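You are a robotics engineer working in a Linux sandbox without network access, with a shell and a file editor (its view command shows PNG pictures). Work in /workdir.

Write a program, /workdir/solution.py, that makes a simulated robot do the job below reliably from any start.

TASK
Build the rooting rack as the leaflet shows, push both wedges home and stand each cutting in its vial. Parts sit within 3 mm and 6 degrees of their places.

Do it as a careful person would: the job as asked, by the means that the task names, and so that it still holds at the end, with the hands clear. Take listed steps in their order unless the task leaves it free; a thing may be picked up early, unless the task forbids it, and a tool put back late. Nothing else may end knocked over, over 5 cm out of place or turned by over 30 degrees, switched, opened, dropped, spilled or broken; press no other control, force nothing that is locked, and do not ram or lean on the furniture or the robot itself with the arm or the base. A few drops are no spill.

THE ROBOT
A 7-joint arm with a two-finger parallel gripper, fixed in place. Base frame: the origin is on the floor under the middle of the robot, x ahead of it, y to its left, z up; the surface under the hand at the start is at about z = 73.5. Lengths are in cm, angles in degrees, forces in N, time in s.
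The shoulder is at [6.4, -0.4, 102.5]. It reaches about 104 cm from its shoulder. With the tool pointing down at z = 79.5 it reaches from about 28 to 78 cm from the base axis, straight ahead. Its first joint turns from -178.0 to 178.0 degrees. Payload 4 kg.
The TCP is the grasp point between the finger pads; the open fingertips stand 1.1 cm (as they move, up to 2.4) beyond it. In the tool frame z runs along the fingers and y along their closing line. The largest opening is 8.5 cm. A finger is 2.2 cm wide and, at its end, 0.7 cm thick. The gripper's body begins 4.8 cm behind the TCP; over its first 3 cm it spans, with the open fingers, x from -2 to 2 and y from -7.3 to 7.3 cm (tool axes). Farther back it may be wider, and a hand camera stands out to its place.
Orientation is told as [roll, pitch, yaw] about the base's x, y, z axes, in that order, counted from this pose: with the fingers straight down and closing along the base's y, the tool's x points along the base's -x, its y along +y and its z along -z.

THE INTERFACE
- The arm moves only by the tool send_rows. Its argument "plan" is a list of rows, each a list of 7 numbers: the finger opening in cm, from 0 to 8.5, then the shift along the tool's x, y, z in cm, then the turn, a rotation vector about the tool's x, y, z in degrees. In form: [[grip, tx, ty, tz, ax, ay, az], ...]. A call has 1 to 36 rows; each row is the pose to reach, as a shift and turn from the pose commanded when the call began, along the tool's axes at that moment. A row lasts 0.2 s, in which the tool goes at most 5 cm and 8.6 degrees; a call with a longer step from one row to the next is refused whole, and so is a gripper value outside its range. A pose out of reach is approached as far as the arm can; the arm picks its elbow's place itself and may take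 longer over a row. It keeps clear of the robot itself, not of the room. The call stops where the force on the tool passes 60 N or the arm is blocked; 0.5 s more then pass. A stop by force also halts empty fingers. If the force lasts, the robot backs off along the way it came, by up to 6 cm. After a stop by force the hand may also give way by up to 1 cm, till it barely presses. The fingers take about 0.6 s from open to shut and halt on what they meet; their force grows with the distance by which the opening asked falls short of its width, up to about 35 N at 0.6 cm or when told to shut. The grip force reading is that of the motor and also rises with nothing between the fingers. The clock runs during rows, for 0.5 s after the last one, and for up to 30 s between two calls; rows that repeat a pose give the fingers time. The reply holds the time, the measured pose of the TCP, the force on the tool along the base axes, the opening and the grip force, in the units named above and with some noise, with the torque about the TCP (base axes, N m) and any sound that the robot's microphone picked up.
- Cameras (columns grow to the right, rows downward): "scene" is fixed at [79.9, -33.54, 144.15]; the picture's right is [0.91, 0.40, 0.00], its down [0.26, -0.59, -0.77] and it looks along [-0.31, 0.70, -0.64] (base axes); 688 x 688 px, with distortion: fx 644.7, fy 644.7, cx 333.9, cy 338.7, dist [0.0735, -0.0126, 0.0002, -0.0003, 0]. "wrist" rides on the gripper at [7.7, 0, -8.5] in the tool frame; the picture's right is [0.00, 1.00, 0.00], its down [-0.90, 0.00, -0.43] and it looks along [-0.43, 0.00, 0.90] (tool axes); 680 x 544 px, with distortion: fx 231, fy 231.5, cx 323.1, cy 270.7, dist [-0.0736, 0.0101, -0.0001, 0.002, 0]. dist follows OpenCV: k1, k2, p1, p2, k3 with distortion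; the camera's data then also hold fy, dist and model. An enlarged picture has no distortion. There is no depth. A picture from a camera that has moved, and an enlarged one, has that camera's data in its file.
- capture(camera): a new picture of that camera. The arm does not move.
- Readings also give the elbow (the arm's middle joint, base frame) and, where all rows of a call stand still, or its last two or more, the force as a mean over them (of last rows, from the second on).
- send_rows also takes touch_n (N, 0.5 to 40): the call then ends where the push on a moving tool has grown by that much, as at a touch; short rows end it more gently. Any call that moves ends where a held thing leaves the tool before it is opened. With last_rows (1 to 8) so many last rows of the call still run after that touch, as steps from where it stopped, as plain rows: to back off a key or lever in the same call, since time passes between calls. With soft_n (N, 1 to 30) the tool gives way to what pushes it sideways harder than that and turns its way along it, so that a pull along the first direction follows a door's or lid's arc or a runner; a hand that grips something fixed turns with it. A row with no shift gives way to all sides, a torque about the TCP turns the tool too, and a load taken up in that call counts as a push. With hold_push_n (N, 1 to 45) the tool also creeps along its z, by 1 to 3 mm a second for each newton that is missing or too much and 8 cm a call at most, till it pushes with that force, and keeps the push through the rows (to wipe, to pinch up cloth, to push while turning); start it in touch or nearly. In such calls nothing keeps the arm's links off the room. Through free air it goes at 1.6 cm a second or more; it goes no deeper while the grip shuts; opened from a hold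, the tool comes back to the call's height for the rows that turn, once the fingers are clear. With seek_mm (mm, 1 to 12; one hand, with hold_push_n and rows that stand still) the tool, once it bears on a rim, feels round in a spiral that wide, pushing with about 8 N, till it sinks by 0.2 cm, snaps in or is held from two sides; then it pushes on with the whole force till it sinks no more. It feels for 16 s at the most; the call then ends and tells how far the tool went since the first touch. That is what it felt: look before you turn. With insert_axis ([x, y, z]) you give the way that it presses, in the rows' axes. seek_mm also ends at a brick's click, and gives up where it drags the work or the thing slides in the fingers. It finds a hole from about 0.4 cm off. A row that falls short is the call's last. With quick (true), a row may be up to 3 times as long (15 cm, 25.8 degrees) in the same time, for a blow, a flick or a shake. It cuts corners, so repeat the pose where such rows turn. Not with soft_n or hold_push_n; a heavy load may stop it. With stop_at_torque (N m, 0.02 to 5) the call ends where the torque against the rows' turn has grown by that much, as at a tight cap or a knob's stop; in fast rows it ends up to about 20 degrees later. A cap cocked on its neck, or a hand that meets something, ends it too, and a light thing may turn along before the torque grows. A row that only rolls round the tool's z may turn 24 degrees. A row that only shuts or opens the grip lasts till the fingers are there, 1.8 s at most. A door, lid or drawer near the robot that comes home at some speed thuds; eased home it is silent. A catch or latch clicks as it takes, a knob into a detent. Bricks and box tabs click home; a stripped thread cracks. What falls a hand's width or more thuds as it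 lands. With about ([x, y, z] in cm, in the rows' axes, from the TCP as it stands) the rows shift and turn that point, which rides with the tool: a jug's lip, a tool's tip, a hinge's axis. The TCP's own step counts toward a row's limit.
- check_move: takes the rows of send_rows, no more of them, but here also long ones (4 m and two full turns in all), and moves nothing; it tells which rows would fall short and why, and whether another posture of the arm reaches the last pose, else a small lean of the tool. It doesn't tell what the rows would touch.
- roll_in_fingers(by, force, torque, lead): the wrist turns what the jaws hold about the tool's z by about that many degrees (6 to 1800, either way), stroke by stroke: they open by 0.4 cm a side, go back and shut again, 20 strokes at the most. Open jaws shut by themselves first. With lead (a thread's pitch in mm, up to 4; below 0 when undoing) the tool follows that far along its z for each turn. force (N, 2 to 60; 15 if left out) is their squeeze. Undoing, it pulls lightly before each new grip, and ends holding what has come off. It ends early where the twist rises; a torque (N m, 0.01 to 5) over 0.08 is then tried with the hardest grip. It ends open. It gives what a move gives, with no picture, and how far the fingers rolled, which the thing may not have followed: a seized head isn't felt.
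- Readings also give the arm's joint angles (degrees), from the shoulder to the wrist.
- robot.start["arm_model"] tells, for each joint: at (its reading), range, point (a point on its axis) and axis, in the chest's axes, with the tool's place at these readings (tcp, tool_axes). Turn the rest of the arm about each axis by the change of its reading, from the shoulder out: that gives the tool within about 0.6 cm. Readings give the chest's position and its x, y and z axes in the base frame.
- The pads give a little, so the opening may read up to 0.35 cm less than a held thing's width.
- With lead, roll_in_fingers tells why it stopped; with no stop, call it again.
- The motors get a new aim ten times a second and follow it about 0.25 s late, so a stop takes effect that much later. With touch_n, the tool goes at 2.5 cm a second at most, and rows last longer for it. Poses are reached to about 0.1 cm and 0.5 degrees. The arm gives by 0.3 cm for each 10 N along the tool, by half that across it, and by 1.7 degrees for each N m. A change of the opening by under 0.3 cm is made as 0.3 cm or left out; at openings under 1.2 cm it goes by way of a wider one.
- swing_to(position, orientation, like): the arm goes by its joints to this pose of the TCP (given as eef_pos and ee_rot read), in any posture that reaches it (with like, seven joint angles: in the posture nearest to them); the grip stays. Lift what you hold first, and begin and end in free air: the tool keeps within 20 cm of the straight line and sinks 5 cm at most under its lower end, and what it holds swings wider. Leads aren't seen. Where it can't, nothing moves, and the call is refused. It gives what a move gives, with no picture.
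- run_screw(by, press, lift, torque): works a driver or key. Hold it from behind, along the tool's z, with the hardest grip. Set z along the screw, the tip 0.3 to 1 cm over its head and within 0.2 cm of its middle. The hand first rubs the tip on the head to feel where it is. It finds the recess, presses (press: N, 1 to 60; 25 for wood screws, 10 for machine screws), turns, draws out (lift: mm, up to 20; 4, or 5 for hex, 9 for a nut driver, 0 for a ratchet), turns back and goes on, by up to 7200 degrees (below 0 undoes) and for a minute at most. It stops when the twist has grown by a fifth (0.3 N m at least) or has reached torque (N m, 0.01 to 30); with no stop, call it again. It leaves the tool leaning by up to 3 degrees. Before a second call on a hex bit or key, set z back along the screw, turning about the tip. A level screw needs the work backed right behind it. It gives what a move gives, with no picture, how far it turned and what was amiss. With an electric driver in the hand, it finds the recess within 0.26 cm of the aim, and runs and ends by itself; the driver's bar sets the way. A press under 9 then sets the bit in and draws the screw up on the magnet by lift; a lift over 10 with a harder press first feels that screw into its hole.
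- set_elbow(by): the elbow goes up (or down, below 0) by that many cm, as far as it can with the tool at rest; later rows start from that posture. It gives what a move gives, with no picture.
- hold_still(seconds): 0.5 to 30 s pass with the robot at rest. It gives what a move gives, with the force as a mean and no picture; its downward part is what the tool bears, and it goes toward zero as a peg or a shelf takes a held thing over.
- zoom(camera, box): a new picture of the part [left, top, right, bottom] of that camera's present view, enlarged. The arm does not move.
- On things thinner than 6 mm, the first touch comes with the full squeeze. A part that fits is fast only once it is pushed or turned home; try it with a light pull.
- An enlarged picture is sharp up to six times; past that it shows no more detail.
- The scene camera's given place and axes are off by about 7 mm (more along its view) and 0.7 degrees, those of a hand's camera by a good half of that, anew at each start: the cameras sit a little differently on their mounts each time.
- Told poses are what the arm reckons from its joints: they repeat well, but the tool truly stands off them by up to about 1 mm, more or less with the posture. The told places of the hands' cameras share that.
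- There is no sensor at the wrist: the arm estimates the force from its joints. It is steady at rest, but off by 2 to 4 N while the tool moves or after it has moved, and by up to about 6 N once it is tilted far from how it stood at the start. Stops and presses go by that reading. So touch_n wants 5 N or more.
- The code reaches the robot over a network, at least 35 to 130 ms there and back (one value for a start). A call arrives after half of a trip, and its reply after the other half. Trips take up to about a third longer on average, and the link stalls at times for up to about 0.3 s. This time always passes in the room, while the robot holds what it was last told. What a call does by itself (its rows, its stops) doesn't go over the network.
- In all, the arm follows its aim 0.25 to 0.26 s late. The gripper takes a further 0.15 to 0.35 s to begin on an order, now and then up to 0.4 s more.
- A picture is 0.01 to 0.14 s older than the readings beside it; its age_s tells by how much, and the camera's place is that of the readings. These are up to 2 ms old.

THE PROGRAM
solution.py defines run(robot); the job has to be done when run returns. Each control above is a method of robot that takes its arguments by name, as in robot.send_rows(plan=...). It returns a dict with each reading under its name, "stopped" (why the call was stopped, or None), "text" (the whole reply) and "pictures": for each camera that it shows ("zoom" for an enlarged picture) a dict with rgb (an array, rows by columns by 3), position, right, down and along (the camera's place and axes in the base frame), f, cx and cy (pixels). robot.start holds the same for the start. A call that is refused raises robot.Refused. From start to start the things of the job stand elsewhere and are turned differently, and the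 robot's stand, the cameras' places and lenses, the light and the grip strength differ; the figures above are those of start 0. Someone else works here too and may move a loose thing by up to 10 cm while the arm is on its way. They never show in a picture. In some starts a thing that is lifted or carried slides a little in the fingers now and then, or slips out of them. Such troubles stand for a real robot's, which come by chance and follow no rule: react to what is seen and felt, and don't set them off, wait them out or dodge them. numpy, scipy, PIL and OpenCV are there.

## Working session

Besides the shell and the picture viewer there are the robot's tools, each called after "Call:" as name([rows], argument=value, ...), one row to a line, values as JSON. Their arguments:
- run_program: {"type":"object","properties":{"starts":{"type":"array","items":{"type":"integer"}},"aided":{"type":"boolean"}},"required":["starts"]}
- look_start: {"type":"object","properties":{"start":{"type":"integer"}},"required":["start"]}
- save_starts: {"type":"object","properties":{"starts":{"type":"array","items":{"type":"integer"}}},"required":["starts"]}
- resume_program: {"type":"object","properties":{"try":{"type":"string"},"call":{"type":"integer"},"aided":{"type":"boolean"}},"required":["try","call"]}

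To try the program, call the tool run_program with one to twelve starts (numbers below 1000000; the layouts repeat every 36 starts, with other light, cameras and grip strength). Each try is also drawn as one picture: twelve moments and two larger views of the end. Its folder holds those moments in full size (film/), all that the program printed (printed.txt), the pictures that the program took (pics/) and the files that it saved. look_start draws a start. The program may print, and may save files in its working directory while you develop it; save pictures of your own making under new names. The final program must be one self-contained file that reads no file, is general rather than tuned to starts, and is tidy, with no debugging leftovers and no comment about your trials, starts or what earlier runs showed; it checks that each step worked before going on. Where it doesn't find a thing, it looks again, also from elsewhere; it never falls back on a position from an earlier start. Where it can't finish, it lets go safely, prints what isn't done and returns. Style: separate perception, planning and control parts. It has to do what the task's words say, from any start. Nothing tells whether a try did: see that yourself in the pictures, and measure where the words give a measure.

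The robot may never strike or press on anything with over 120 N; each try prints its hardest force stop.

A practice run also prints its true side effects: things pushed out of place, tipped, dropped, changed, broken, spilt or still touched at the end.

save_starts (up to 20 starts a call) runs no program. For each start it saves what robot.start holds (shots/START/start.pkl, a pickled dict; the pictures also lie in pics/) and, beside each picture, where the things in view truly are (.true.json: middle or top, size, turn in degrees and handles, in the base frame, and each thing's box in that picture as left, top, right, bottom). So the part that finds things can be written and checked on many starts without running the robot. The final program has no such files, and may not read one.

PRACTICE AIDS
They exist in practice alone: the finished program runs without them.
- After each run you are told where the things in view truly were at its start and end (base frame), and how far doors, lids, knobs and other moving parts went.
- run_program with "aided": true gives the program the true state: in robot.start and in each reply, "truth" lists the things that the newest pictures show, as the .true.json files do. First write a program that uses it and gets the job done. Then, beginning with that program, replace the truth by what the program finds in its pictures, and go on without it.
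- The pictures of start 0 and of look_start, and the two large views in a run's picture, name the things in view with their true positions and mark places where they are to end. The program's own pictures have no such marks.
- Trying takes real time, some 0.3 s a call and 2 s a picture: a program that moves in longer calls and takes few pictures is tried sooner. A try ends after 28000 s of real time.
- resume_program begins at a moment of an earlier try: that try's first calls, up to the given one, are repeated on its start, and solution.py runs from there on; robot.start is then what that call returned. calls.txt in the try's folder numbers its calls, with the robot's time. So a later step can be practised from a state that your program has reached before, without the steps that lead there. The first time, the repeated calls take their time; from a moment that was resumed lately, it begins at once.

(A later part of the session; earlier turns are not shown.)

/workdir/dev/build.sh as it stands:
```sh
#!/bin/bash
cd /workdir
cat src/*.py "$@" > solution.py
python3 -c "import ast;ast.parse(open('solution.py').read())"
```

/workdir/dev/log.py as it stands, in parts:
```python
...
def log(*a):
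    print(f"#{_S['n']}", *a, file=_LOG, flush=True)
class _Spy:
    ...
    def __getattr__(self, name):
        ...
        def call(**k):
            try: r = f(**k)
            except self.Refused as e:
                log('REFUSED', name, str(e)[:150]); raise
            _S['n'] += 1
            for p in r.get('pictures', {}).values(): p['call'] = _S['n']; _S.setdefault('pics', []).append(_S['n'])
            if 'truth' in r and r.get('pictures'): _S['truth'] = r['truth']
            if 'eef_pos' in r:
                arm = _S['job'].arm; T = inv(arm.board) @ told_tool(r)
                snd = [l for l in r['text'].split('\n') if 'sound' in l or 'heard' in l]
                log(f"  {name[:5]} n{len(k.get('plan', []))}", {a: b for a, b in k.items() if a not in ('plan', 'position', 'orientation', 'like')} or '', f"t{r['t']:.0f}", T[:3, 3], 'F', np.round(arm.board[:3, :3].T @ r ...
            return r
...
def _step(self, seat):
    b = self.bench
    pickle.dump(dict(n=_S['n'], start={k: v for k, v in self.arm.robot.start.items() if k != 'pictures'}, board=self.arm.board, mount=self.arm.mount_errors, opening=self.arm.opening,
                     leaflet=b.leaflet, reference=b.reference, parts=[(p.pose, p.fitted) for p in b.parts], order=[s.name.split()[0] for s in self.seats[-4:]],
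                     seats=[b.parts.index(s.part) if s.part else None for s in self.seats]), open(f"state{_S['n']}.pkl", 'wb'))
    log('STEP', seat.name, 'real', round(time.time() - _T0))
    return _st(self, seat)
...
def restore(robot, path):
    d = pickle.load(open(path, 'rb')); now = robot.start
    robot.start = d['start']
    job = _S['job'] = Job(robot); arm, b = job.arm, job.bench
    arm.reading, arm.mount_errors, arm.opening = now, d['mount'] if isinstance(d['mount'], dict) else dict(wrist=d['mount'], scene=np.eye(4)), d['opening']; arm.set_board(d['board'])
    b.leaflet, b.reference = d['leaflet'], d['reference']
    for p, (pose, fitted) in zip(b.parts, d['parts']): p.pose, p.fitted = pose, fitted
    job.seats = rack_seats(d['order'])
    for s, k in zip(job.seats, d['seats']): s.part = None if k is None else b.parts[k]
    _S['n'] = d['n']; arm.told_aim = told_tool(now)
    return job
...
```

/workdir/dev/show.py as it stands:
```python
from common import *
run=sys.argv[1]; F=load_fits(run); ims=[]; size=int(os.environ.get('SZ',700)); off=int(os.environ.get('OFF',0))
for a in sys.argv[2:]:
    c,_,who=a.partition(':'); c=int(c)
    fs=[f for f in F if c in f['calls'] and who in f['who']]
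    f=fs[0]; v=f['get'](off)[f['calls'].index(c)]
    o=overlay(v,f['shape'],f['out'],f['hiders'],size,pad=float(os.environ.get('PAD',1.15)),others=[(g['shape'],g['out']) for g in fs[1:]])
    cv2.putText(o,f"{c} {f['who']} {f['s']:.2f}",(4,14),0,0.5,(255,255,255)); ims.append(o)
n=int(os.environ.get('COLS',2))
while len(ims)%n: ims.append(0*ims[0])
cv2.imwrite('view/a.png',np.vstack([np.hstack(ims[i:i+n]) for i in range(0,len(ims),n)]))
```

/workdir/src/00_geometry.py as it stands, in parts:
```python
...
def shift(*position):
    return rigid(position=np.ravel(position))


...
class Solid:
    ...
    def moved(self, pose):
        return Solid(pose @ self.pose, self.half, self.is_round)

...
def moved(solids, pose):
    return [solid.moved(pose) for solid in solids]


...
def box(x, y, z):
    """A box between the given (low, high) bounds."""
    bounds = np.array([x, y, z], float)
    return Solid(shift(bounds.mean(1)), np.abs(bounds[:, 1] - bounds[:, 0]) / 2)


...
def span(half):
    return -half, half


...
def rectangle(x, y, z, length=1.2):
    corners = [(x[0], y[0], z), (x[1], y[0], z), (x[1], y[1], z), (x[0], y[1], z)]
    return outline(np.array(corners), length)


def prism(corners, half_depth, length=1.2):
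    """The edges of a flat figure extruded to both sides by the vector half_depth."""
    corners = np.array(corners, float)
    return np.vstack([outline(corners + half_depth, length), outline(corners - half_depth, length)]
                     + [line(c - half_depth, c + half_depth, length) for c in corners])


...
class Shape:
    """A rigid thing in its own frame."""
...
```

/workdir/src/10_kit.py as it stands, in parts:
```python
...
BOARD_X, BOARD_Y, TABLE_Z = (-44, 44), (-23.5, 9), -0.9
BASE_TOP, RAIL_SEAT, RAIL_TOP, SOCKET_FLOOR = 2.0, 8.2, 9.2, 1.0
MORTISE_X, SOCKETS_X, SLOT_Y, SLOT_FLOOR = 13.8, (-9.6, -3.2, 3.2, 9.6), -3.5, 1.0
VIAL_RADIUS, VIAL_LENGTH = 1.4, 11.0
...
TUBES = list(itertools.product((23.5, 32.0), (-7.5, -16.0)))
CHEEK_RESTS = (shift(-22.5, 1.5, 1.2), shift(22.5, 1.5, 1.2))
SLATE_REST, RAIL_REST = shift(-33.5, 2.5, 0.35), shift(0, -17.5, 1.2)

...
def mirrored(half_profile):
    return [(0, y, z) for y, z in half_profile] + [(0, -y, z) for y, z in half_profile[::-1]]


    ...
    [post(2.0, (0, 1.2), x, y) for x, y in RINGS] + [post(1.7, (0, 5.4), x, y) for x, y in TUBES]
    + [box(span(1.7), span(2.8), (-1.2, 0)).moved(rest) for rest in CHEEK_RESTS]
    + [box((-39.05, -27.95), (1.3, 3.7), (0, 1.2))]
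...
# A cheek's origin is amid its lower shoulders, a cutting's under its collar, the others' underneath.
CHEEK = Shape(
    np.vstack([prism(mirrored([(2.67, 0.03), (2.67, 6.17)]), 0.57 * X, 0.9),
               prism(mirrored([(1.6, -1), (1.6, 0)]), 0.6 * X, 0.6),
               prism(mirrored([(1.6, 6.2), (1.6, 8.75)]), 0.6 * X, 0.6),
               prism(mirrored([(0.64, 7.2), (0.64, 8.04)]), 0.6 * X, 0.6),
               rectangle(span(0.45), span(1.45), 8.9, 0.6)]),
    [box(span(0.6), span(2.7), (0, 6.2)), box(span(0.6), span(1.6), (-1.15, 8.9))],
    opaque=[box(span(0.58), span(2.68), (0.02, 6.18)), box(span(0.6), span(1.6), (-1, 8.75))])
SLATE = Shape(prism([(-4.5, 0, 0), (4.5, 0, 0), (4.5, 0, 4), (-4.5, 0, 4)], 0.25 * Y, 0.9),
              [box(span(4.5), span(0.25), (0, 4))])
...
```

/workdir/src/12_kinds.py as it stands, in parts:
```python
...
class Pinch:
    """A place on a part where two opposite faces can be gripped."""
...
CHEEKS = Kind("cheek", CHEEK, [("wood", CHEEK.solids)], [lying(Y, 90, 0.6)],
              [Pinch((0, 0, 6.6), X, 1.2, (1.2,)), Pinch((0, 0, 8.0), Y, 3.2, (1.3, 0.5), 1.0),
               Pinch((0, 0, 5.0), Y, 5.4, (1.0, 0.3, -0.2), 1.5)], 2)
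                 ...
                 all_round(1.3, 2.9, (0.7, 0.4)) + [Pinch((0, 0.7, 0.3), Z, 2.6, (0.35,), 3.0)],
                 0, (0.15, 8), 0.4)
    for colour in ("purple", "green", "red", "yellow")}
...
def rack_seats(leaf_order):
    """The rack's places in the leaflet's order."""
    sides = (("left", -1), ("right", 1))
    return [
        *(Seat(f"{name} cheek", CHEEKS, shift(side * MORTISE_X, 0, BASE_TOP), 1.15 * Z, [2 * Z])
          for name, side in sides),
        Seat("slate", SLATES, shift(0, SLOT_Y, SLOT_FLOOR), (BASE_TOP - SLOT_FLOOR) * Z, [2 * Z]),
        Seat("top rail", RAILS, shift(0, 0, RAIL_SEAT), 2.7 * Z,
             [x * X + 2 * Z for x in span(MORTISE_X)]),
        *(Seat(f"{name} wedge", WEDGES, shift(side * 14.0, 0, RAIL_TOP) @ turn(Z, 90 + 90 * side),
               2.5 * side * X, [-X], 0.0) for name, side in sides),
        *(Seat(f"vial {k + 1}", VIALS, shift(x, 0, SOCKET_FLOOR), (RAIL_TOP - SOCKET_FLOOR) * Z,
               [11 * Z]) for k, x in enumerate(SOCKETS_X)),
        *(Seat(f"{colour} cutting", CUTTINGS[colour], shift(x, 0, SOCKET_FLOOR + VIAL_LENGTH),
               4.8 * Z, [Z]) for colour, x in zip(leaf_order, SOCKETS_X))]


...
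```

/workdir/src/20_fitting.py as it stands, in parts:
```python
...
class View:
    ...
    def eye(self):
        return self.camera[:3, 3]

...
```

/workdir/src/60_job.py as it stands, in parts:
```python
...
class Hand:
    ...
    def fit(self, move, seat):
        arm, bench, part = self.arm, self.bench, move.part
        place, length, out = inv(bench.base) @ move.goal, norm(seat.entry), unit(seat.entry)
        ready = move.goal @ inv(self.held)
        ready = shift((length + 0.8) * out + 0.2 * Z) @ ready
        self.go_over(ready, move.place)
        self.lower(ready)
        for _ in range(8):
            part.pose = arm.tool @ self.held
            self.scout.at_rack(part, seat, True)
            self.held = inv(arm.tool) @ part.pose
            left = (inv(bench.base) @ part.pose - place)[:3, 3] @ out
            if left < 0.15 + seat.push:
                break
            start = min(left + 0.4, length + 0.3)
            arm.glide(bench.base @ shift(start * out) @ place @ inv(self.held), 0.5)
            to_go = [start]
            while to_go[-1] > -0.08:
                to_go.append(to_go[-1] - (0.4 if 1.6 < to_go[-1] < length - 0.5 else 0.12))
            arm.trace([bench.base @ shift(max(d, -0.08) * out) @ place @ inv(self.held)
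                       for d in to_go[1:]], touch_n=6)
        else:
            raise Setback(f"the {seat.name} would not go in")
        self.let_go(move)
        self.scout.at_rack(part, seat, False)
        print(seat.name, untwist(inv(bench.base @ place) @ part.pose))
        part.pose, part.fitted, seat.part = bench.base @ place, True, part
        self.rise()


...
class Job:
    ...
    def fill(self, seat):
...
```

Call:
run_program(starts=[19])

```text
start 19: the program ran to its end; ended at 400 s after 366 calls; force stops 0; side effects: none; picture: runs/017_start19/film.png
truly, at the start (base frame, cm): side cheek middle [60.6, -37.9, 79.6], turned -135.0 degrees; locking wedge middle [61.2, -33.8, 75.4], turned -68.0 degrees; side cheek middle [28.7, -69.8, 79.6], turned -135.0 degrees; locking wedge middle [32.9, -48.2, 75.4], turned 32.0 degrees; top rail middle [31.2, -40.4, 76.1], turned -135.0 degrees; rooting vial middle [47.3, -18.3, 79.9], turned 71.0 degrees; tradescantia cutting middle [21.0, -79.4, 75.8], turned 166.0 degrees; rooting vial middle [49.1, -28.6, 79.9], turned -73.0 degrees; pothos cutting middle [43.2, -41.6, 75.8], turned 139.0 degrees; rooting vial middle [66.0, -16.3, 79.9], turned 20.0 degrees; coleus cutting middle [11.3, -67.8, 75.8], turned -43.0 degrees; rooting vial middle [55.9, -52.2, 79.9], turned 132.0 degrees; philodendron cutting middle [5.7, -63.7, 75.8], turned 155.0 degrees; slate sign middle [69.0, -30.9, 76.8], turned -135.0 degrees; work board middle [38.5, -47.7, 76.6], turned -135.0 degrees; rooting rack base middle [43.6, -52.8, 75.4], turned -135.0 degrees
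truly, at the end (base frame, cm): side cheek middle [53.3, -43.1, 80.2], turned -135.0 degrees; locking wedge middle [53.5, -43.0, 84.4], turned -135.0 degrees; side cheek middle [33.8, -62.6, 80.2], turned -135.0 degrees; locking wedge middle [33.7, -62.8, 84.4], turned 45.0 degrees; top rail middle [43.6, -52.9, 82.9], turned -135.0 degrees; rooting vial middle [41.3, -55.1, 80.7], turned 80.0 degrees; tradescantia cutting middle [17.3, -81.1, 75.9], turned 178.0 degrees; rooting vial middle [45.8, -50.6, 80.7], turned -58.0 degrees; pothos cutting middle [43.2, -41.6, 75.8], turned 139.0 degrees; rooting vial middle [36.7, -59.7, 80.7], turned -54.0 degrees; coleus cutting middle [11.3, -67.8, 75.8], turned -48.0 degrees; rooting vial middle [50.4, -46.1, 80.7], turned 102.0 degrees; philodendron cutting middle [5.7, -63.7, 75.8], turned 155.0 degrees; slate sign middle [41.1, -50.4, 77.2], turned -135.0 degrees; leaflet middle [53.7, -75.6, 86.8], turned -129.0 degrees; rooting rack base middle [43.6, -52.8, 75.4], turned -135.0 degrees
left cheek [-0.03 -0.02 -0.07  0.13 -0.    0.57]
right cheek [ 0.01  0.03 -0.06  0.15 -0.13  0.35]
slate [ 0.02  0.   -0.17  0.07 -0.22  0.11]
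top rail [ 0.01  0.03 -0.15 -0.07 -0.01 -0.05]
left wedge [ 0.07 -0.03 -0.09 -0.62 -3.48  0.03]
right wedge [-0.11  0.02  0.09  0.39  2.52 -0.3 ]
vial 1 [-0.05  0.01 -0.    0.29  0.21  0.22]
vial 2 [ 0.08 -0.1  -0.06  0.12 -0.42 -0.24]
vial 3 [ 0.01 -0.03 -0.05  0.13 -0.17  0.02]
vial 4 [ 0.    0.09 -0.08  0.25  0.34  0.44]
purple cutting: the arm was stopped on its way (stopped in row 2: the held thing left the tool; the commanded pose is now the measured one)
ver
    arm.travel(posture, self.points(), self.bench.obstacles(self.part))
    ~~~~~~~~~~^^^^^^^^^^^^^^^^^^^^^^^^^^^^^^^^^^^^^^^^^^^^^^^^^^^^^^^^^
  File "solution.py", line 1376, in travel
    raise Setback(f"the arm was stopped on its way ({stopped})")
<run_path>.Setback: the arm was stopped on its way (stopped in row 2: the held thing left the tool; the commanded pose is now the measured one)

During handling of the above exception, another exception occurred:

Traceback (most recent call last):
  File "solution.py", line 1734, in run
    try: main(_Spy(robot))
         ~~~~^^^^^^^^^^^^^
  File "solution.py", line 1728, in main
    job = _S['job'] = Job(robot); job.run()
                                  ~~~~~~~^^
  File "solution.py", line 1650, in run
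    self.fill(seat)
    ~~~~~~~~~^^^^^^
  File "solution.py", line 1641, in fill
    raise GiveUp("stuck")
<run_path>.GiveUp: stuck

calls 366 real 415 t 399.6
```

```bash
cd /workdir; grep -n "STEP" runs/017_start19/log.txt; awk '/STEP top rail/,/STEP vial 2/' runs/017_start19/log.txt | grep -v "fit at_rack rack" | sed 's/send_ //; s/{.touch_n.: /T/; s/stopped in row/STOP/' | cut -c1-140;  awk '/STEP purple/,/PRINT purple/' runs/017_start19/log.txt | cut -c1-150
```

```text
26:#26 STEP left cheek real 51
59:#62 STEP right cheek real 97
89:#94 STEP slate real 131
121:#128 STEP top rail real 162
152:#164 STEP left wedge real 197
182:#196 STEP right wedge real 228
214:#230 STEP vial 1 real 259
241:#258 STEP vial 2 real 299
270:#288 STEP vial 3 real 337
301:#320 STEP vial 4 real 369
332:#352 STEP purple cutting real 402
#128 STEP top rail real 162
#128 PLAN top rail ('top rail', array([  0. , -17.5,   1.2]), '>', array([-0.02, -0.02,  8.17]), True, np.float64(5.0), 0, 0, np.float64(0.2
#129   n1  t160 [ 0.37 -3.56 15.07] F [-0.4 -0.1  0.7] g 6.2 0.1 
#130   swing n0  t170 [  0.02 -17.51  14.33] F [ 0.3  1.1 -2. ] g 6.2 0.1 
#132  fit confirm RAIL [131, 132] [0.01 0.01 0.   0.   0.   0.  ] s0.95 at [  0.01 -17.49   1.2 ]
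#133   n5 T8.0} t174 [  0.02 -17.43   5.39] F [1.3 1.1 0.8] g 6.2 0.1 
#135  fit confirm RAIL [134, 135] [-0.05 -0.06  0.    0.    0.    0.05] s0.93 at [ -0.04 -17.56   1.2 ]
#136   n2 T8.0} t176 [ -0.05 -17.65   2.87] F [0.8 1.3 0.9] g 6.2 0.0 
#137   n1  t177 [ -0.05 -17.66   2.88] F [1.3 0.8 0.8] g 5.0 19.3 
#138   n3  t178 [  0.02 -17.58   4.36] F [-0.   2.7  0.3] g 5.0 20.2 
#139   n4  t179 [ -0.02 -17.58  14.62] F [0.1 2.8 1.4] g 5.0 20.1 
#140   n16  t183 [-0.05  0.01 14.56] F [0.6 0.6 1.3] g 5.0 19.8 
#141   n1 T8.0} t184 [-0.05 -0.04 13.45] F [0.1 1.6 1.3] g 5.0 19.8 
#147  fit in_hand RAIL [142, 143, 144, 146] [ 0.06 -0.01 -0.04 -0.13  0.17  0.  ] s0.62 at [ 0.02 -0.03 11.81]
#148   n2  t185 [-0.13  0.03 12.74] F [-0.7  1.4 -0.7] g 5.0 19.6 
#149   n21 T6} t190 [-0.06 -0.04  9.71] F [ 0.8  1.6 -0.8] g 5.0 19.4 
#155  fit in_hand RAIL [150, 151, 152, 154] [-0.01 -0.01 -0.02 -0.22 -0.06  0.05] s0.66 at [-0.01 -0.04  8.09]
#156   n1  t192 [-0.05  0.    9.76] F [0.8 1.6 0.1] g 6.2 0.0 
#157   n4  t193 [-0.08 -0.06 12.79] F [0.6 1.7 0.2] g 6.2 0.1 
#163  fit at_rack RAIL [158, 159, 160, 162] [-0.01  0.05 -0.11  0.18  0.    0.01] s0.73 at [-0.02  0.01  7.98]
#163 PRINT top rail [ 0.01  0.03 -0.15 -0.07 -0.01 -0.05]
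#164   n1  t194 [-0.04 -0.02 14.25] F [-1.2  1.2 -0.2] g 6.2 0.1 
#164 STEP left wedge real 197
#164 PLAN left wedge ('wedge', array([-25.92,  -0.97,   0.  ]), '>', array([-14.03,  -0.02,   9.13]), True, np.float64(1.2), 0, 0, np.float6
#165   n1  t196 [-0.1  -0.08 14.31] F [-1.3  0.4  1.1] g 2.39 0.1 
#166   n3  t197 [-0.07 -0.13 20.02] F [-0.   0.6  0.5] g 2.39 0.1 
#167   swing n0  t200 [-26.54  -2.65  19.97] F [1.8 1.3 0.9] g 2.39 0.0 
#168   n2  t201 [-26.51  -2.6   14.83] F [-1.8  0.9  1.5] g 2.39 0.1 
#170  fit confirm WEDGE [169, 170] [-0.01  0.03  0.    0.    0.   -2.19] s0.65 at [-25.91  -0.99   0.  ]
#171   n5 T8.0} t205 [-26.58  -2.6    5.32] F [-0.1  1.7  1.6] g 2.39 0.0 
#173  fit confirm WEDGE [172, 173] [-0.07 -0.03  0.    0.    0.   -0.05] s0.60 at [-25.9   -1.07   0.  ]
#174   n2 T8.0} t207 [-26.56  -2.66   2.82] F [-0.   2.1  0.7] g 2.39 0.1 
#175   n1  t208 [-26.56  -2.66   2.86] F [0.4 1.8 0.9] g 1.2 19.1 
#176   n3  t209 [-26.56  -2.69   4.34] F [0.1 2.5 1.2] g 1.2 18.7 
#177   n4  t210 [-26.61  -2.69  15.39] F [1.1 1.2 0. ] g 1.2 19.1 
#178   swing n0  t214 [-19.12  -0.01  15.36] F [-0.6  3.3  1.2] g 1.2 19.6 
#179   n2 T8.0} t216 [-19.09  -0.02  12.15] F [-1.7  0.4  0.7] g 1.2 18.8 
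#183  fit in_hand WEDGE [180, 181, 183] [-0.04 -0.   -0.08 -0.17  0.24 -0.06] s0.61 at [-17.37  -0.02   9.4 ]
#184   n2  t218 [-18.57  -0.07  11.89] F [-0.9  1.8  0.9] g 1.2 18.9 
#185   n22 T6} t222 [-15.74  -0.05  11.89] F [-1.1  1.9  1.4] g 1.2 19.3 
#189  fit in_hand WEDGE [186, 187, 189] [-0.    0.01  0.17  0.01  3.1  -0.03] s0.45 at [-13.9   -0.04   9.06]
#190   n1  t224 [-15.75  -0.06  11.89] F [-0.8  1.9  1.5] g 2.39 0.1 
#191   n4  t225 [-15.66  -0.03  14.99] F [ 0.6  1.6 -0.1] g 2.39 0.1 
#195  fit at_rack WEDGE [192, 193, 195] [-0.06 -0.01 -0.01 -0.76 -0.63  0.01] s0.59 at [-13.96  -0.05   9.05]
#195 PRINT left wedge [ 0.07 -0.03 -0.09 -0.62 -3.48  0.03]
#196   n1  t226 [-15.66  -0.03  14.95] F [0.7 1.7 0. ] g 2.39 0.0 
#196 STEP right wedge real 228
#196 PLAN right wedge ('wedge', array([  4.3 , -10.87,   0.  ]), '>', array([13.97,  0.05,  9.14]), True, np.float64(1.2), 10, 10, np.float6
#197   n1  t227 [-15.66  -0.03  14.96] F [ 0.6  1.8 -0.1] g 2.39 0.1 
#198   n1  t228 [-15.58  -0.03  16.  ] F [-0.6  1.3 -0.3] g 2.39 0.1 
#199   n9  t230 [  5.63 -11.25  16.02] F [0.4 0.8 0.3] g 2.39 0.0 
#200   n2  t231 [  5.57 -11.18  15.02] F [-0.5  3.  -1.7] g 2.39 0.0 
#202  fit confirm WEDGE [201, 202] [ 0.02 -0.02  0.    0.    0.    0.3 ] s0.67 at [  4.28 -10.85  -0.  ]
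#203   n5 T8.0} t236 [  5.52 -11.17   6.05] F [0.3 0.3 0.2] g 2.39 0.1 
#205  fit confirm WEDGE [204, 205] [-0.03  0.03  0.    0.    0.    0.06] s0.66 at [  4.3  -10.89  -0.  ]
#206   n2 T8.0} t237 [  5.57 -11.24   3.62] F [-1.3  1.6  0.8] g 2.39 0.0 
#207   n1  t238 [  5.57 -11.24   3.62] F [-1.1  1.3  0.8] g 1.2 19.2 
#208   n3  t239 [  5.57 -11.23   5.14] F [-0.5  2.2  0. ] g 1.2 19.3 
#209   n4  t241 [  5.57 -11.27  16.1 ] F [-1.8  2.1 -1.2] g 1.2 19.7 
#210   n2  t242 [  5.6  -11.25  20.02] F [-1.2  1.6 -0.3] g 1.2 19.6 
#211   swing n0  t245 [18.58  0.01 19.96] F [-0.4  2.3  0.5] g 1.2 19.8 
#212   n3  t246 [18.53  0.06 16.15] F [-0.  2.  0.] g 1.2 19.5 
#213   n2 T8.0} t248 [18.63  0.04 12.93] F [2.  2.4 1.1] g 1.2 19.4 
#217  fit in_hand WEDGE [214, 215, 217] [-0.   -0.01 -0.04  0.03  0.42 -0.08] s0.48 at [17.31  0.04  9.37]
#218   n2  t249 [18.03 -0.11 12.66] F [0.8 1.4 0.8] g 1.2 19.6 
#219   n22 T6} t254 [15.22 -0.01 12.66] F [0.5 1.5 0. ] g 1.2 19.1 
#223  fit in_hand WEDGE [220, 221, 223] [-0.06  0.01 -0.12 -0.03  2.15 -0.04] s0.68 at [13.95 -0.02  9.16]
#224   n1  t255 [15.21 -0.01 12.64] F [0.3 1.6 0. ] g 2.39 0.0 
#225   n4  t256 [14.65 -0.05 15.66] F [-0.   2.3  0.2] g 2.39 0.1 
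#229  fit at_rack WEDGE [226, 227, 229] [-0.04 -0.01 -0.06  0.28  0.15 -0.6 ] s0.57 at [13.99 -0.01  9.11]
#229 PRINT right wedge [-0.11  0.02  0.09  0.39  2.52 -0.3 ]
#230   n1  t257 [14.67 -0.06 15.61] F [0.1 2.1 0.3] g 2.39 0.1 
#230 STEP vial 1 real 259
#230 PLAN vial 1 ('vial', array([-9.21,  8.27,  0.  ]), '>', array([-9.71, -0.03,  0.82]), True, np.float64(2.8), 10, 10, np.float64(0.4))
#231   n1  t261 [14.67 -0.06 15.62] F [0.1 2.1 0.2] g 4.0 0.0 
#232   swing n0  t264 [-9.34  8.1  14.91] F [1.1 2.5 0. ] g 4.0 0.1 
#234  fit confirm VIAL [233, 234] [ 0.06 -0.06  0.    0.    0.    0.  ] s0.45 at [-9.15  8.21  0.  ]
#235   n2 T8.0} t266 [-9.31  7.99 10.96] F [2.9 0.4 1. ] g 4.0 0.1 
#236   n1  t267 [-9.29  8.04 11.09] F [2.5 1.3 0.8] g 2.8 19.0 
#237   n3  t268 [-9.25  8.03 12.59] F [0.2 0.6 0.4] g 2.8 19.8 
#238   n4  t270 [-9.23  7.95 23.55] F [1.8 0.2 0. ] g 2.8 19.3 
#239   swing n0  t272 [-9.9  -0.17 23.56] F [0.6 1.3 0.4] g 2.8 20.0 
#240   n2 T8.0} t274 [-9.9  -0.15 21.05] F [1.1 2.5 1.2] g 2.8 19.8 
#244  fit in_hand VIAL [241, 242, 244] [-0.04  0.03  0.09  0.13 -0.04  0.03] s0.47 at [-9.77 -0.08  9.9 ]
#245   n2  t275 [-9.83 -0.03 20.51] F [0.1 2.2 2.1] g 2.8 19.5 
#246   n29 T6} t281 [-9.78 -0.12 12.55] F [0.6 1.7 0.5] g 2.8 19.6 
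#247   n6 T6} t283 [-9.83 -0.03 12.01] F [0.1 0.8 1.2] g 2.8 19.5 
#251  fit in_hand VIAL [248, 249, 251] [-0.14 -0.03  0.31  0.19  0.21  0.03] s0.59 at [-9.66  0.11  0.54]
#252   n1  t284 [-9.83 -0.02 12.04] F [0.1 0.8 1.6] g 4.0 0.0 
#253   n3  t285 [-10.21  -0.26  14.95] F [ 0.7  2.3 -0.6] g 4.0 0.1 
#257  fit at_rack VIAL [254, 255, 257] [ 0.   -0.02  0.32 -0.27  0.37 -0.  ] s0.61 at [-9.67  0.09  0.85]
#257 PRINT vial 1 [-0.05  0.01 -0.    0.29  0.21  0.22]
#258   n1  t286 [-10.22  -0.26  14.95] F [ 0.7  2.3 -0.6] g 4.0 0.1 
#258 STEP vial 2 real 299
#352 STEP purple cutting real 402
#352 PLAN purple cutting ('purple cutting', array([36.36,  3.76,  1.52]), '>', array([-9.63,  0.18, 11.95]), True, np.float64(2.9), 33, 60, np.float64
#353   send_ n1  t385 [ 8.84 -0.19 14.87] F [ 0.4  1.6 -0.2] g 4.0 0.2 
#354   send_ n1  t386 [ 8.88 -0.14 15.99] F [0.6 1.1 2.5] g 4.0 0.0 
#355   swing n0  t388 [34.35  2.57 15.98] F [-0.   0.3 -1.5] g 4.0 0.0 
#356   send_ n1  t389 [34.37  2.57 15.07] F [0.9 0.2 0.8] g 4.0 0.0 
#358  fit confirm CUTTING [357, 358] [ 0.08  0.   -0.07  0.    0.3   0.12] s0.73 at [36.29  3.72  1.46]
#359   send_ n5 {'touch_n': 8.0} t393 [34.23  2.45  5.45] F [ 0.1  0.8 -0.7] g 4.0 0.0 
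#361  fit confirm CUTTING [360, 361] [-0.05  0.05  0.04 -0.   -1.41  0.09] s0.71 at [36.36  3.71  1.47]
#362   send_ n2 {'touch_n': 8.0} t395 [34.37  2.48  3.05] F [ 1.9  0.8 -0.3] g 4.0 0.0 
#363   send_ n1  t396 [34.37  2.46  3.11] F [1.9 0.8 0.2] g 2.65 2.7 
#364   send_ n3  t397 [34.3   2.43  4.51] F [ 1.1  1.4 -1. ] g 2.6 2.0 
#365   send_ n4  t398 [34.31  2.45 15.52] F [ 1.   1.  -0.5] g 2.6 1.8 
#366   send_ n2  t400 [34.34  2.45 19.93] F [ 1.2  1.6 -0.9] g 2.48 0.1 stopped in row 2: the held thing left the tool; the commanded pose is  heard: 
#366 PRINT purple cutting: the arm was stopped on its way (stopped in row 2: the held thing left the tool; the commanded pose is now the measured one)
```

View /workdir/runs/017_start19/film.png

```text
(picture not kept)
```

```bash
cd /workdir; python3 - <<'E'
p='src/10_kit.py'; s=open(p).read()
s=s.replace("BASE_TOP, RAIL_SEAT, RAIL_TOP, SOCKET_FLOOR = 2.0, 8.2, 9.2, 1.0","BASE_TOP, RAIL_SEAT, RAIL_TOP, SOCKET_FLOOR = 2.0, 8.0, 9.0, 0.8")
s=s.replace("MORTISE_X, SOCKETS_X, SLOT_Y, SLOT_FLOOR = 13.8, (-9.6, -3.2, 3.2, 9.6), -3.5, 1.0","MORTISE_X, SOCKETS_X, SLOT_Y = 13.8, (-9.6, -3.2, 3.2, 9.6), -3.5")
s=s.replace("CHEEK_RESTS = (shift(-22.5, 1.5, 1.2), shift(22.5, 1.5, 1.2))","CHEEK_RESTS = (shift(-22.5, 1.5, 1.36), shift(22.5, 1.5, 1.36))")
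s=s.replace("[box(span(1.7), span(2.8), (-1.2, 0)).moved(rest) for rest in CHEEK_RESTS]","[box((x - 1.7, x + 1.7), (-1.3, 4.3), (0, 1.2)) for x in span(22.5)]")
s=s.replace("shift(-33.5, 2.5, 0.35)","shift(-33.5, 2.5, 0.4)")
old=s[s.index("CHEEK = Shape("):s.index("SLATE = Shape(")]
new='''CHEEK = Shape(
    np.vstack([prism(mirrored([(2.67, 0.03), (2.67, 5.97)]), 0.57 * X, 0.9),
               prism(mirrored([(1.6, -1), (1.6, 0)]), 0.6 * X, 0.6),
               prism(mirrored([(1.6, 6), (1.6, 8.6)]), 0.6 * X, 0.6),
               prism(mirrored([(0.64, 7), (0.64, 7.86)]), 0.6 * X, 0.6),
               rectangle(span(0.45), span(1.45), 8.75, 0.6)]),
    [box(span(0.6), span(2.7), (0, 6)), box(span(0.6), span(1.6), (-1.15, 8.75))],
    opaque=[box(span(0.58), span(2.68), (0.02, 5.98)), box(span(0.6), span(1.6), (-1, 8.6))])
'''
s=s.replace(old,new)
open(p,'w').write(s)
p='src/12_kinds.py'; s=open(p).read()
s=s.replace("SLOT_FLOOR","SOCKET_FLOOR").replace("Pinch((0, 0, 6.6), X","Pinch((0, 0, 6.4), X").replace("Pinch((0, 0, 8.0), Y","Pinch((0, 0, 7.8), Y").replace("2.7 * Z,","2.75 * Z,")
s=s.replace("0, (0.15, 8), 0.4)","0, (0.15, 8))")
open(p,'w').write(s)
p='src/60_job.py'; s=open(p).read()
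s=s.replace("if left < 0.15 + seat.push:","if left < (0.45 if out[2] else 0.12):")
open(p,'w').write(s)
p='dev/log.py'; s=open(p).read()
s=s.replace("leaflet=b.leaflet, ","base=b.base, leaflet=b.leaflet, ").replace("    b.leaflet, b.reference = d","    b.base = d.get('base', np.eye(4))\n    b.leaflet, b.reference = d")
s=s.replace("snd = [l for l in r['text'].split('\\n') if 'sound' in l or 'heard' in l]","snd = [l[:80] for l in r['text'].replace('heard: \\n','heard: ').split('\\n') if 'sound' in l or 'heard' in l]")
s+='''
def resume(robot, path):
    job = restore(robot, path)
    for seat in job.seats:
        if not seat.part: job.fill(seat)
'''
open(p,'w').write(s)
E
cat > exp/e8.py <<'E'
def main(robot): resume(robot,'/workdir/runs/017_start19/state352.pkl')
E
dev/build.sh dev/log.py exp/e8.py; tail -3 runs/017_start19/log.txt | cut -c1-100; grep -A3 "^#366" runs/017_start19/log.txt | head -3 | cut -c100-400
```

```text
<run_path>.GiveUp: stuck

#366 PRINT calls 366 real 415 t 399.6
thing left the tool; the commanded pose is  heard: thud
e tool; the commanded pose is now the measured one)
```

Call:
resume_program(try="017_start19", call=352)

```text
start 19: the program ran to its end; ended at 479 s after 89 calls; force stops 0; side effects: none; picture: runs/018_start19/film.png
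truly, at the start (base frame, cm): side cheek middle [60.6, -37.9, 79.6], turned -135.0 degrees; locking wedge middle [61.2, -33.8, 75.4], turned -68.0 degrees; side cheek middle [28.7, -69.8, 79.6], turned -135.0 degrees; locking wedge middle [32.9, -48.2, 75.4], turned 32.0 degrees; top rail middle [31.2, -40.4, 76.1], turned -135.0 degrees; rooting vial middle [47.3, -18.3, 79.9], turned 71.0 degrees; tradescantia cutting middle [21.0, -79.4, 75.8], turned 166.0 degrees; rooting vial middle [49.1, -28.6, 79.9], turned -73.0 degrees; pothos cutting middle [43.2, -41.6, 75.8], turned 139.0 degrees; rooting vial middle [66.0, -16.3, 79.9], turned 20.0 degrees; coleus cutting middle [11.3, -67.8, 75.8], turned -43.0 degrees; rooting vial middle [55.9, -52.2, 79.9], turned 132.0 degrees; philodendron cutting middle [5.7, -63.7, 75.8], turned 155.0 degrees; slate sign middle [69.0, -30.9, 76.8], turned -135.0 degrees; work board middle [38.5, -47.7, 76.6], turned -135.0 degrees; rooting rack base middle [43.6, -52.8, 75.4], turned -135.0 degrees
truly, at the end (base frame, cm): side cheek middle [53.3, -43.1, 80.2], turned -135.0 degrees; locking wedge middle [53.5, -43.0, 84.4], turned -135.0 degrees; side cheek middle [33.8, -62.6, 80.2], turned -135.0 degrees; locking wedge middle [33.7, -62.8, 84.4], turned 45.0 degrees; top rail middle [43.6, -52.9, 82.9], turned -135.0 degrees; rooting vial middle [41.3, -55.1, 80.7], turned 80.0 degrees; tradescantia cutting middle [21.0, -79.4, 75.8], turned 165.0 degrees; rooting vial middle [45.8, -50.6, 80.7], turned -58.0 degrees; pothos cutting middle [43.2, -41.6, 75.8], turned 139.0 degrees; rooting vial middle [36.7, -59.7, 80.7], turned -54.0 degrees; coleus cutting middle [11.3, -67.8, 75.8], turned -48.0 degrees; rooting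 vial middle [50.4, -46.1, 80.7], turned 102.0 degrees; philodendron cutting middle [5.7, -63.7, 75.8], turned 155.0 degrees; slate sign middle [41.1, -50.4, 77.2], turned -135.0 degrees; leaflet middle [53.7, -75.6, 86.8], turned -129.0 degrees; rooting rack base middle [43.6, -52.8, 75.4], turned -135.0 degrees
purple cutting: the purple cutting was not gripped
purple cutting: the purple cutting was not gripped
purple cutting: the purple cutting was not gripped
purple cutting: the purple cutting was not gripped
purple cutting: the purple cutting was not gripped
purple cutting: the purple cutting was not gripped
purple cutting: the purple cutting was not gripped
purple cutting: the purple cutting was not gripped
Traceback (most recent call last):
  File "solution.py", line 1735, in run
    try: main(_Spy(robot))
         ~~~~^^^^^^^^^^^^^
  File "solution.py", line 1744, in main
    def main(robot): resume(robot,'/workdir/runs/017_start19/state352.pkl')
                     ~~~~~~^^^^^^^^^^^^^^^^^^^^^^^^^^^^^^^^^^^^^^^^^^^^^^^^
  File "solution.py", line 1743, in resume
    if not seat.part: job.fill(seat)
                      ~~~~~~~~^^^^^^
  File "solution.py", line 1645, in fill
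    raise GiveUp(f"the {seat.name} could not be fitted")
<run_path>.GiveUp: the purple cutting could not be fitted

calls 441 real 357 t 479.2
```

```bash
cd /workdir; head -30 runs/018_start19/log.txt | cut -c1-150; OFF=0 SZ=800 PAD=0.7 dev/py dev/show.py 018_start19 358 361
```

```text
#352 STEP purple cutting real 275
#352 PLAN purple cutting ('purple cutting', array([36.36,  3.76,  1.52]), '>', array([-9.6,  0. , 11.8]), True, np.float64(2.9), 33, 60, np.float64(5.
#353   send_ n1  t385 [ 8.82 -0.2  14.86] F [ 0.5  1.6 -0.2] g 4.0 0.1 
#354   send_ n1  t386 [ 8.86 -0.15 16.08] F [0.6 1.8 1.4] g 4.0 0.0 
#355   swing n0  t388 [34.33  2.47 16.02] F [ 0.2  1.1 -2.5] g 4.0 0.0 
#356   send_ n1  t389 [34.35  2.53 15.01] F [0.7 0.7 0. ] g 4.0 0.0 
#358  fit confirm CUTTING [357, 358] [ 0.07  0.   -0.06 -0.    0.22  0.16] s0.76 at [36.3   3.72  1.47]
#359   send_ n5 {'touch_n': 8.0} t393 [34.25  2.5   5.51] F [-0.1  0.9 -0.5] g 4.0 0.1 
#361  fit confirm CUTTING [360, 361] [ 0.01  0.01 -0.05 -0.    0.37  0.02] s0.73 at [36.29  3.71  1.42]
#362   send_ n2 {'touch_n': 8.0} t395 [34.25  2.48  2.94] F [ 2.2  1.2 -0.3] g 4.0 0.1 
#363   send_ n1  t396 [34.27  2.44  2.96] F [2.3 1.6 0.3] g 2.32 8.8 
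#364   send_ n1  t397 [34.26  2.45  2.96] F [ 2.3  1.8 -0.1] g 4.07 0.1 
#364 PRINT purple cutting: the purple cutting was not gripped
#365   send_ n5  t399 [34.23  2.47 14.9 ] F [0.8 1.6 0.7] g 4.07 0.1 
#365 STEP purple cutting real 288
#365 PLAN purple cutting ('purple cutting', array([36.29,  3.71,  1.42]), '>', array([-9.6,  0. , 11.8]), True, np.float64(2.9), 34, 60, np.float64(5.
#366   send_ n1  t400 [34.21  2.5  14.93] F [0.7 1.6 0.5] g 4.07 0.0 
#367   send_ n1  t400 [34.21  2.48 14.92] F [0.7 1.6 0.6] g 4.07 0.0 
#369  fit confirm CUTTING [368, 369] [-0.01  0.02 -0.02 -0.   -1.14 -0.12] s0.76 at [36.31  3.7   1.39]
#370   send_ n5 {'touch_n': 8.0} t405 [34.3   2.54  5.53] F [0.8 1.6 0.4] g 4.07 0.0 
#372  fit confirm CUTTING [371, 372] [0.03 0.07 0.03 0.   0.51 0.05] s0.72 at [36.31  3.62  1.43]
#373   send_ n2 {'touch_n': 8.0} t407 [34.24  2.41  3.01] F [ 1.6  1.8 -0.9] g 4.07 0.0 
#374   send_ n1  t408 [34.23  2.42  3.05] F [ 1.6  1.8 -0.1] g 2.32 8.8 
#375   send_ n1  t409 [34.23  2.41  3.05] F [ 1.6  1.8 -0.8] g 4.07 0.1 
#375 PRINT purple cutting: the purple cutting was not gripped
#376   send_ n4  t410 [34.26  2.32 14.92] F [ 0.4  1.8 -1.5] g 4.07 0.1 
#376 STEP purple cutting real 299
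#376 PLAN purple cutting ('purple cutting', array([36.31,  3.62,  1.43]), '>', array([-9.6,  0. , 11.8]), True, np.float64(2.9), 33, 60, np.float64(5.
#377   send_ n1  t411 [34.28  2.36 14.97] F [ 0.7  2.1 -0.3] g 4.07 0.0 
#378   send_ n1  t412 [34.28  2.36 14.96] F [ 0.6  2.2 -0.3] g 4.07 0.1 
```

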